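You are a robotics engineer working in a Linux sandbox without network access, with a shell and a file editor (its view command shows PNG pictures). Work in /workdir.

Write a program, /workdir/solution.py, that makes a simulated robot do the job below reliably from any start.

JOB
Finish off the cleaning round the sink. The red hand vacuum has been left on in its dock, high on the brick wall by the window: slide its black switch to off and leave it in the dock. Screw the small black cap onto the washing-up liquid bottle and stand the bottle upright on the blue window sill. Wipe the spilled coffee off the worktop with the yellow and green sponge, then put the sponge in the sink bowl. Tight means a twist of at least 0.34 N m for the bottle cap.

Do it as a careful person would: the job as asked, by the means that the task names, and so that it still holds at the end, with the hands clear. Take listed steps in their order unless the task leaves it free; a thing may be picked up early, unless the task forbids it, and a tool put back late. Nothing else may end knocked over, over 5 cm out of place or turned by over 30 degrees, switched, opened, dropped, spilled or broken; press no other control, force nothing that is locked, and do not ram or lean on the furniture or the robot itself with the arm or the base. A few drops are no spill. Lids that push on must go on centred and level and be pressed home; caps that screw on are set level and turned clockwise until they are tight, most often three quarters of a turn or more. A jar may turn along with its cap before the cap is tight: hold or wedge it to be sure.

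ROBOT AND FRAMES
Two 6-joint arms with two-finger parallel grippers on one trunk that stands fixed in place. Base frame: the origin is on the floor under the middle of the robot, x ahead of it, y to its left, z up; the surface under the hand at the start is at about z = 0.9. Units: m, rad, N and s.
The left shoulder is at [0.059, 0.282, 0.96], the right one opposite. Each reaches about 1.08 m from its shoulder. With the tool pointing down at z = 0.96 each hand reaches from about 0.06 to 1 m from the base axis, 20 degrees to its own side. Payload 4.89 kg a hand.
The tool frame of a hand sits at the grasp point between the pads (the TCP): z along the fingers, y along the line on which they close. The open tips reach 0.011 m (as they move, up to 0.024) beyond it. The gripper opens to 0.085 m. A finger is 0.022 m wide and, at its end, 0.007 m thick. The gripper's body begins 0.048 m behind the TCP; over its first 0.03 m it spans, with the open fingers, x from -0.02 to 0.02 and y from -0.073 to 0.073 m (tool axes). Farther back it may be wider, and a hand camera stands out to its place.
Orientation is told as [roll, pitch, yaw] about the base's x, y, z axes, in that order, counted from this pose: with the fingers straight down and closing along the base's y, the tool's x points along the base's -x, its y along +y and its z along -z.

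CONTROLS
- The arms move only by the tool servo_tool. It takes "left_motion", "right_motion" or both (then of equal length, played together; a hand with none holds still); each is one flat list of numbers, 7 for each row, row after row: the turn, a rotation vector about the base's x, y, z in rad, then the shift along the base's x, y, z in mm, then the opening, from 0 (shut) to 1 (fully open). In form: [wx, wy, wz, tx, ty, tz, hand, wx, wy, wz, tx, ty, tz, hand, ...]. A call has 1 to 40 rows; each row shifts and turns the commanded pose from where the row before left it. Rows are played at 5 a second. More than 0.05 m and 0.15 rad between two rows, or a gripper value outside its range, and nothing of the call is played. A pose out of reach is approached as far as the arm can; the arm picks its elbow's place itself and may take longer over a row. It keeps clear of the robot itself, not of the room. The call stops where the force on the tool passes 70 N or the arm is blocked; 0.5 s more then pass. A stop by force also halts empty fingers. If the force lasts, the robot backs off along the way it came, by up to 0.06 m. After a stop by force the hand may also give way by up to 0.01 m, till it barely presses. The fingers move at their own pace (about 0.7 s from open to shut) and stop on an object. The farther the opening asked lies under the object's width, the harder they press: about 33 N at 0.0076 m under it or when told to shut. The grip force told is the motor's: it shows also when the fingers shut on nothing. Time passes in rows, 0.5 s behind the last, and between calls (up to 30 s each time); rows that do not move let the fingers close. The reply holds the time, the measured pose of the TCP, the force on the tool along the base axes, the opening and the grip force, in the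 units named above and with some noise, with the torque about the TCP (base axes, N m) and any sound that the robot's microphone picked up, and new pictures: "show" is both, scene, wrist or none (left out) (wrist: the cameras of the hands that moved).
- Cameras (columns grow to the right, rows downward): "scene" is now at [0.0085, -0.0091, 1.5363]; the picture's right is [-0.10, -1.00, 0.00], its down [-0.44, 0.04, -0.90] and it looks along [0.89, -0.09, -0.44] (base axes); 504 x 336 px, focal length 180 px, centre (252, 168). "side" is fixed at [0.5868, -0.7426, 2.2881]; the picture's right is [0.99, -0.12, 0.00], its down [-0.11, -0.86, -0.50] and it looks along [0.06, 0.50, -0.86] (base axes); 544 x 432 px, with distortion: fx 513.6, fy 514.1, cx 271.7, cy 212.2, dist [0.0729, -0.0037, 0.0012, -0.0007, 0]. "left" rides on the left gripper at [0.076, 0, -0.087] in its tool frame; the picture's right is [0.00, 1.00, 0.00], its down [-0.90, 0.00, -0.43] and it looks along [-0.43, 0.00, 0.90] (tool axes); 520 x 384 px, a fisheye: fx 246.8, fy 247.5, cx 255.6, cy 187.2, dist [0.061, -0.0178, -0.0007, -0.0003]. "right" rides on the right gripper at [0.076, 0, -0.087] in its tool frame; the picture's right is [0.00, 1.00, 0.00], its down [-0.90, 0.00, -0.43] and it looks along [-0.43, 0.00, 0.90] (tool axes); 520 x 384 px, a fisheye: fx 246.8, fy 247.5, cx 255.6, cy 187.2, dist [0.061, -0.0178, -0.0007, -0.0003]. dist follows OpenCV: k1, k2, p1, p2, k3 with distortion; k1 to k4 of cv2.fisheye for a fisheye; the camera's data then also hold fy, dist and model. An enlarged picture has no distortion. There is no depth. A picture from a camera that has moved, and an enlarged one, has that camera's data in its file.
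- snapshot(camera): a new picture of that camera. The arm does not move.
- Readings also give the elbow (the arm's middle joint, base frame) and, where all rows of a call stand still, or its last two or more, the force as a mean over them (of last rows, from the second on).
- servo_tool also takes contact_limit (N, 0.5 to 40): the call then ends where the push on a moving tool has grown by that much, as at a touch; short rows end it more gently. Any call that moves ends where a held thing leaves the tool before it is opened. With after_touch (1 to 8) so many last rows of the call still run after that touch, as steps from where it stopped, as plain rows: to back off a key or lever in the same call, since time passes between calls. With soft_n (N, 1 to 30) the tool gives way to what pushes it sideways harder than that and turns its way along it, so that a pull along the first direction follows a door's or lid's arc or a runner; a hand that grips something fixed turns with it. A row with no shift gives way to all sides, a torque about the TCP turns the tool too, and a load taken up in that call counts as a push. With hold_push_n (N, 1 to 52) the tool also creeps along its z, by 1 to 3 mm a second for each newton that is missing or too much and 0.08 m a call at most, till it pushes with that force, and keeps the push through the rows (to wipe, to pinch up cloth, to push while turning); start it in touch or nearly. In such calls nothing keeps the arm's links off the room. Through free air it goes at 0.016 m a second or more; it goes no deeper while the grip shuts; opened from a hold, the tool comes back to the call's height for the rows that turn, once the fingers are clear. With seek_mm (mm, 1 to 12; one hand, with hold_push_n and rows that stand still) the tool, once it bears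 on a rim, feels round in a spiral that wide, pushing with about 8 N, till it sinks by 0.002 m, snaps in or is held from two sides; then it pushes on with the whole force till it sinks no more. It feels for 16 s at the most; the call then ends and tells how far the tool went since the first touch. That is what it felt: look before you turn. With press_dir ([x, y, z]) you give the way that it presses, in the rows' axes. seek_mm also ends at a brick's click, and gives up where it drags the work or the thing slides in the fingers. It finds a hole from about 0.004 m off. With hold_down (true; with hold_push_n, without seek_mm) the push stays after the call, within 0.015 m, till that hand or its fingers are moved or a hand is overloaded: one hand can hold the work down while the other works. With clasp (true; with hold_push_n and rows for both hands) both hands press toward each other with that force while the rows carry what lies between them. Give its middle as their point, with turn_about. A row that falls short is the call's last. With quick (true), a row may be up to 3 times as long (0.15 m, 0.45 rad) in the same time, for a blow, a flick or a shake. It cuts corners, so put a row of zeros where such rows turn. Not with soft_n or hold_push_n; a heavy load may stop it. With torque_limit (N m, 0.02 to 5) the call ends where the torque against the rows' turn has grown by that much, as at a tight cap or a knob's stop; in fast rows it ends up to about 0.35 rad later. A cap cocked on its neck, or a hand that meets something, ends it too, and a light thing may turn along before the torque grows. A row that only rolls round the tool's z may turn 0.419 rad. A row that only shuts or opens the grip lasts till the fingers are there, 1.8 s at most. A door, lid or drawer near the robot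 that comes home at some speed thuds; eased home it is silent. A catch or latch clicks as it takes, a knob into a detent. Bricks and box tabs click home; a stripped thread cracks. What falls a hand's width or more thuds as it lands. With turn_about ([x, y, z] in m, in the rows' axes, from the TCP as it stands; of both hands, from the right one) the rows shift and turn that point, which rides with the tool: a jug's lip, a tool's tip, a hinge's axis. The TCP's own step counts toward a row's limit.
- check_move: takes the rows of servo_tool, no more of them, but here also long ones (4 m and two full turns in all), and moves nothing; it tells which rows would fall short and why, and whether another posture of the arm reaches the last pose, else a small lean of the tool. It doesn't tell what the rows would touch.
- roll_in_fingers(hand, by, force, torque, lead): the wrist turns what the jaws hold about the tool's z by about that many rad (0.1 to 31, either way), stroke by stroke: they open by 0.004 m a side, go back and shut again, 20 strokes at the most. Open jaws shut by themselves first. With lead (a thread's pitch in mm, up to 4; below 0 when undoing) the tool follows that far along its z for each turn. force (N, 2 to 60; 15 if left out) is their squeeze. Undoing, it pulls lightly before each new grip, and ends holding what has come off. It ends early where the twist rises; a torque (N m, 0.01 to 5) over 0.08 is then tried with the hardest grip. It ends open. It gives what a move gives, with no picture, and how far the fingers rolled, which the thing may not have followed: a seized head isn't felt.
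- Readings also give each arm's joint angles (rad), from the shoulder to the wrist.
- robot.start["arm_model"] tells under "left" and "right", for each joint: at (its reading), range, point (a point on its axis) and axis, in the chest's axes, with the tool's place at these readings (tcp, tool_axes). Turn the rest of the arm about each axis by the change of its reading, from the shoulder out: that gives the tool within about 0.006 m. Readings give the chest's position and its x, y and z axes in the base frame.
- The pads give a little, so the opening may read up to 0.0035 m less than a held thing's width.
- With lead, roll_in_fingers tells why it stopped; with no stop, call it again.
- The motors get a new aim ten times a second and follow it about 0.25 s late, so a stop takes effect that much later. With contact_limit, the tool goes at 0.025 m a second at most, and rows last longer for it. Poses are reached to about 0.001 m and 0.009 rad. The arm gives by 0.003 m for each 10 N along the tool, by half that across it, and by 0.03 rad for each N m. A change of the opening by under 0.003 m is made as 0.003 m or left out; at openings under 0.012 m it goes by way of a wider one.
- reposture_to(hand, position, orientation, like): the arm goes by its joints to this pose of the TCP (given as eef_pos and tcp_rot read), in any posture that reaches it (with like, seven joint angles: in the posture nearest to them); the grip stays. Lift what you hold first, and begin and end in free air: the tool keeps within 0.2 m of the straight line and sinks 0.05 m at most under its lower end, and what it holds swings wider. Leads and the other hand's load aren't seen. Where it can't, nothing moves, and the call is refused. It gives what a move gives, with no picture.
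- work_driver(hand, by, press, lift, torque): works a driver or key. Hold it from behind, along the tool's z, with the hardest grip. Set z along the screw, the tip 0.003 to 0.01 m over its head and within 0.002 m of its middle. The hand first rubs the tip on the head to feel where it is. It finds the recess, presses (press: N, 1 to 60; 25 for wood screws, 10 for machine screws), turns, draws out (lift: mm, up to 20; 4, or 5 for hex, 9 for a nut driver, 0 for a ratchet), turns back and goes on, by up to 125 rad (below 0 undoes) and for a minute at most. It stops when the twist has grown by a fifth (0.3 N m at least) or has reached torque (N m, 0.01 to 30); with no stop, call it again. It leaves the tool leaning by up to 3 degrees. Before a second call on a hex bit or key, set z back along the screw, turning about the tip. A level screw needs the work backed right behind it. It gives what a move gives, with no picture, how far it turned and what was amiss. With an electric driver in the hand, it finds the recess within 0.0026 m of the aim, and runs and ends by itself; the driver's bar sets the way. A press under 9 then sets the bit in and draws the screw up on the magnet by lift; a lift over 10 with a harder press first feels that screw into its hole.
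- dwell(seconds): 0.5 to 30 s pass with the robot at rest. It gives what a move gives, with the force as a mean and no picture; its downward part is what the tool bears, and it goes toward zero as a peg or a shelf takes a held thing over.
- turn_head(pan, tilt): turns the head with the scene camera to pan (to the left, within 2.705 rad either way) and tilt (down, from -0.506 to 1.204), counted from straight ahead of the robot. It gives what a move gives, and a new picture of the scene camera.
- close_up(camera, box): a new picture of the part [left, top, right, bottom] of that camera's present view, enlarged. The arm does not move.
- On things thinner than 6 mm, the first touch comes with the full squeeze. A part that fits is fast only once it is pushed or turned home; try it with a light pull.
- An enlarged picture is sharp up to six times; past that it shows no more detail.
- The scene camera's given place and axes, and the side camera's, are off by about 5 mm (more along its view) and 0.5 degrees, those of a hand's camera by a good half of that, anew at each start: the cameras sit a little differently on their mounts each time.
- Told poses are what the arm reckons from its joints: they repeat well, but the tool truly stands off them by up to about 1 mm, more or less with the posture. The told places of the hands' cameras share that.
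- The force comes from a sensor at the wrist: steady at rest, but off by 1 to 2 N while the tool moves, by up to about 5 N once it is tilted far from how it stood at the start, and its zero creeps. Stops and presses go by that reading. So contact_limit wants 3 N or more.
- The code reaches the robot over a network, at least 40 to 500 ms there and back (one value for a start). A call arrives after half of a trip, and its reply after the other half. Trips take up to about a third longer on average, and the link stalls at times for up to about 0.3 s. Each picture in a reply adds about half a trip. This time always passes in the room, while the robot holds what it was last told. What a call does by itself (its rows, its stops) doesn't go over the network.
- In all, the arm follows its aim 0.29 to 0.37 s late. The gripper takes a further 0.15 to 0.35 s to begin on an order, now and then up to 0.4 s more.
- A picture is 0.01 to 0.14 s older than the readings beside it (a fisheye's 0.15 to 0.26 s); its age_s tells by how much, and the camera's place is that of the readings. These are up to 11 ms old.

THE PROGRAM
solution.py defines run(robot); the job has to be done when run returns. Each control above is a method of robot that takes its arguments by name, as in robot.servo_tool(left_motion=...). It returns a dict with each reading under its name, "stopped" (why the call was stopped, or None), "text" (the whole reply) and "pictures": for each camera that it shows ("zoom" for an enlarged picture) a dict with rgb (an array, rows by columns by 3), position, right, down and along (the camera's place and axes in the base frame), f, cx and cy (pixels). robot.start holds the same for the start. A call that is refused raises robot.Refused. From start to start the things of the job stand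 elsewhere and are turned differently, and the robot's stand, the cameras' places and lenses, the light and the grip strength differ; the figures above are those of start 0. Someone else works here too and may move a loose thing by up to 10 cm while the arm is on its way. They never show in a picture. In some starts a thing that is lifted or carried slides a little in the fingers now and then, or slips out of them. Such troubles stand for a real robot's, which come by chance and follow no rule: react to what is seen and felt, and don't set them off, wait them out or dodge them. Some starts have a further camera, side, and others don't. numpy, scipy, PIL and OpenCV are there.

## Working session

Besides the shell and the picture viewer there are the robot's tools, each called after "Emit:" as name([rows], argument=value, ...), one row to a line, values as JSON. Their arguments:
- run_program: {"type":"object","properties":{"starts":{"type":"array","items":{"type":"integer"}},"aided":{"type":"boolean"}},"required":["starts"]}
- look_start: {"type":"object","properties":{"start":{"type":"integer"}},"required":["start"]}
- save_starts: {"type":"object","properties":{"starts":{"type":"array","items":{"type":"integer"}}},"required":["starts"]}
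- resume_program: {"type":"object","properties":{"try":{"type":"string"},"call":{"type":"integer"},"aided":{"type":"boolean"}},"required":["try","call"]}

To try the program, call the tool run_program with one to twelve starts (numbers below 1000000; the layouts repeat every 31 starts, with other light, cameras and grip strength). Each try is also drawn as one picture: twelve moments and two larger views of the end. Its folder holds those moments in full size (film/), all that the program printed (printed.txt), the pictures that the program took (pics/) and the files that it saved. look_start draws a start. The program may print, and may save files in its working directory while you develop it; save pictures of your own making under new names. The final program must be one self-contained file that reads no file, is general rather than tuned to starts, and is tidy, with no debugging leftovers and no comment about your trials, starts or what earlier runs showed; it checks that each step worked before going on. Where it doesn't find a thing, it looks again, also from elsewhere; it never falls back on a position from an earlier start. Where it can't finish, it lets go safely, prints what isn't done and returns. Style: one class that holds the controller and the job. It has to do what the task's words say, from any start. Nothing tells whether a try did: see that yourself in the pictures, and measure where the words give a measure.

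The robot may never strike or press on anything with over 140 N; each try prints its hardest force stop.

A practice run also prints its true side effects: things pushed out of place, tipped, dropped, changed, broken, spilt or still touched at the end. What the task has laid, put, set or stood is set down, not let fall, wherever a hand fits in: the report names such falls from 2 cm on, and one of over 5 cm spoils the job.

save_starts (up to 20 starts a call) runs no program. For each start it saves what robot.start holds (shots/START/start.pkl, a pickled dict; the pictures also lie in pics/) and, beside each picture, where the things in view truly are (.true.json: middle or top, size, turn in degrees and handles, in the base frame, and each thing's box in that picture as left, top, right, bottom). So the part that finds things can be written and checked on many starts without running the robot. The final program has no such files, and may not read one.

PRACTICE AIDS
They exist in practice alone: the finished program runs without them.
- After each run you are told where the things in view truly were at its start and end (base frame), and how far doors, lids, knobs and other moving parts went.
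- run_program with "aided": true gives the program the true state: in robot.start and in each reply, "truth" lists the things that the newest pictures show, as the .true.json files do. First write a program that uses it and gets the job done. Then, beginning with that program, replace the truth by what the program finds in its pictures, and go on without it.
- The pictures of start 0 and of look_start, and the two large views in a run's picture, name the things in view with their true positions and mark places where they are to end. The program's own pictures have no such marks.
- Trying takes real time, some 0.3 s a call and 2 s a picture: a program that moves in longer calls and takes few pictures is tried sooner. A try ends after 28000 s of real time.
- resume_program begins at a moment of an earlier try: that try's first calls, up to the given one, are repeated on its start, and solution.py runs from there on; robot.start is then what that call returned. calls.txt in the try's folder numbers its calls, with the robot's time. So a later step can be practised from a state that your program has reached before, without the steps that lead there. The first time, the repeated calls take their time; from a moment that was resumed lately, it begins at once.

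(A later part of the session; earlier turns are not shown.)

View /workdir/v/ends035.png

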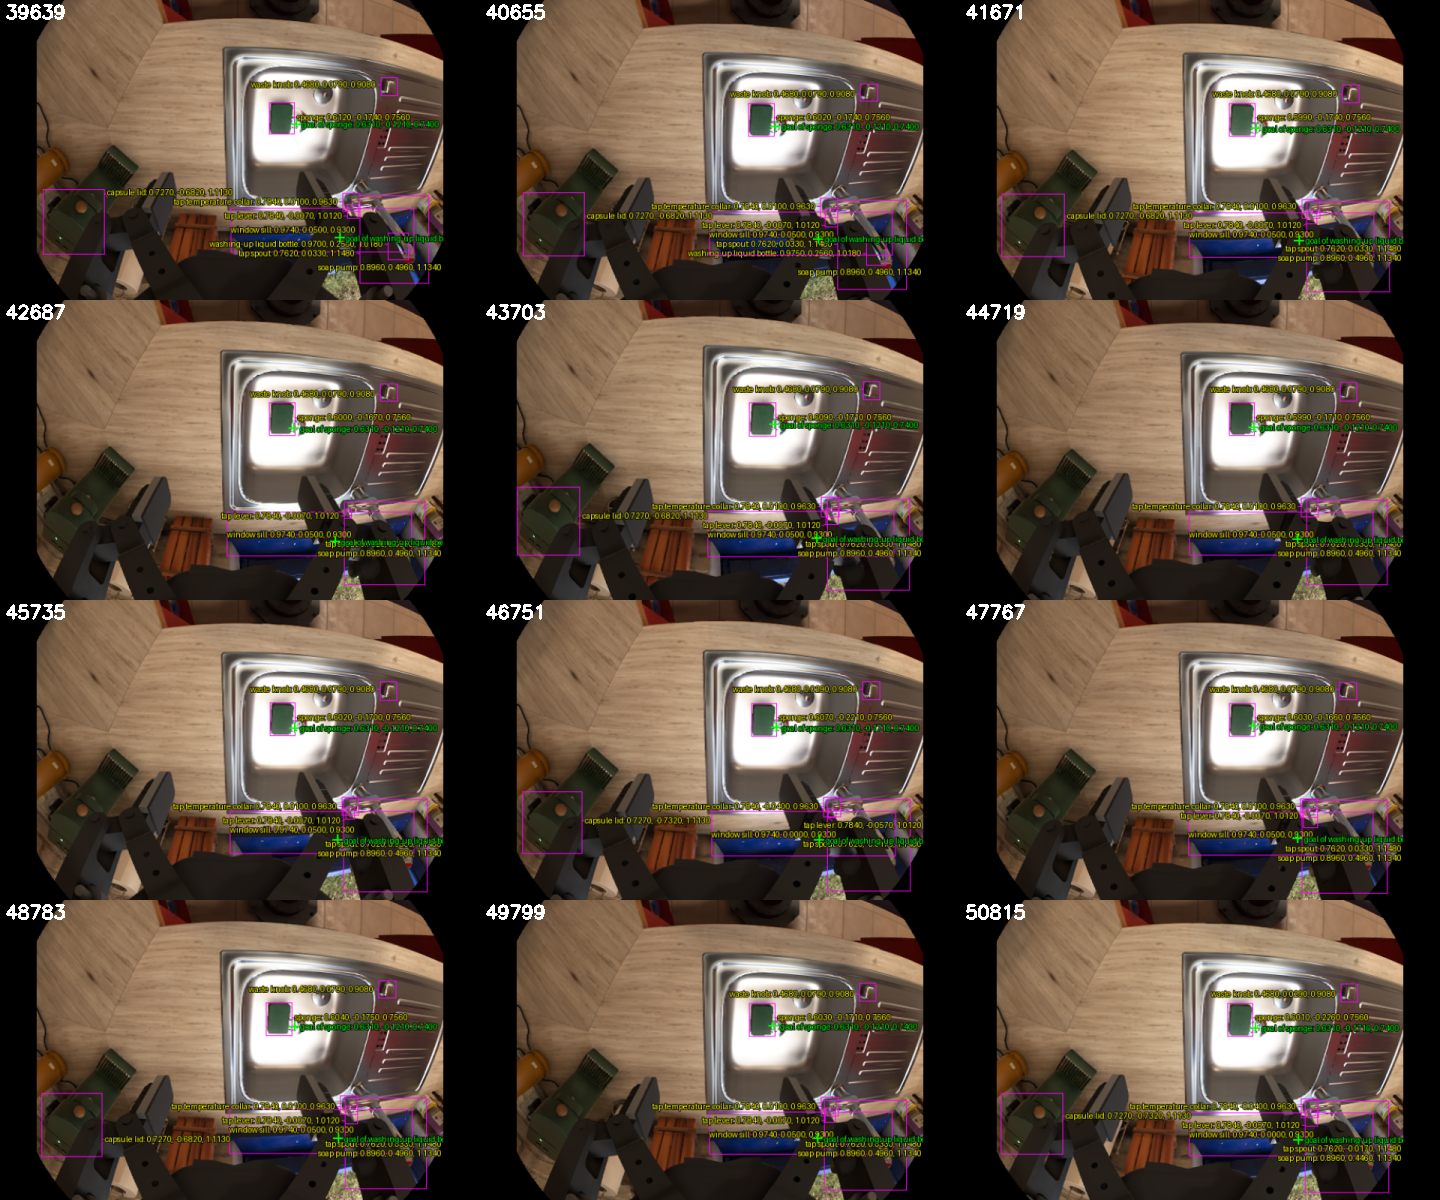

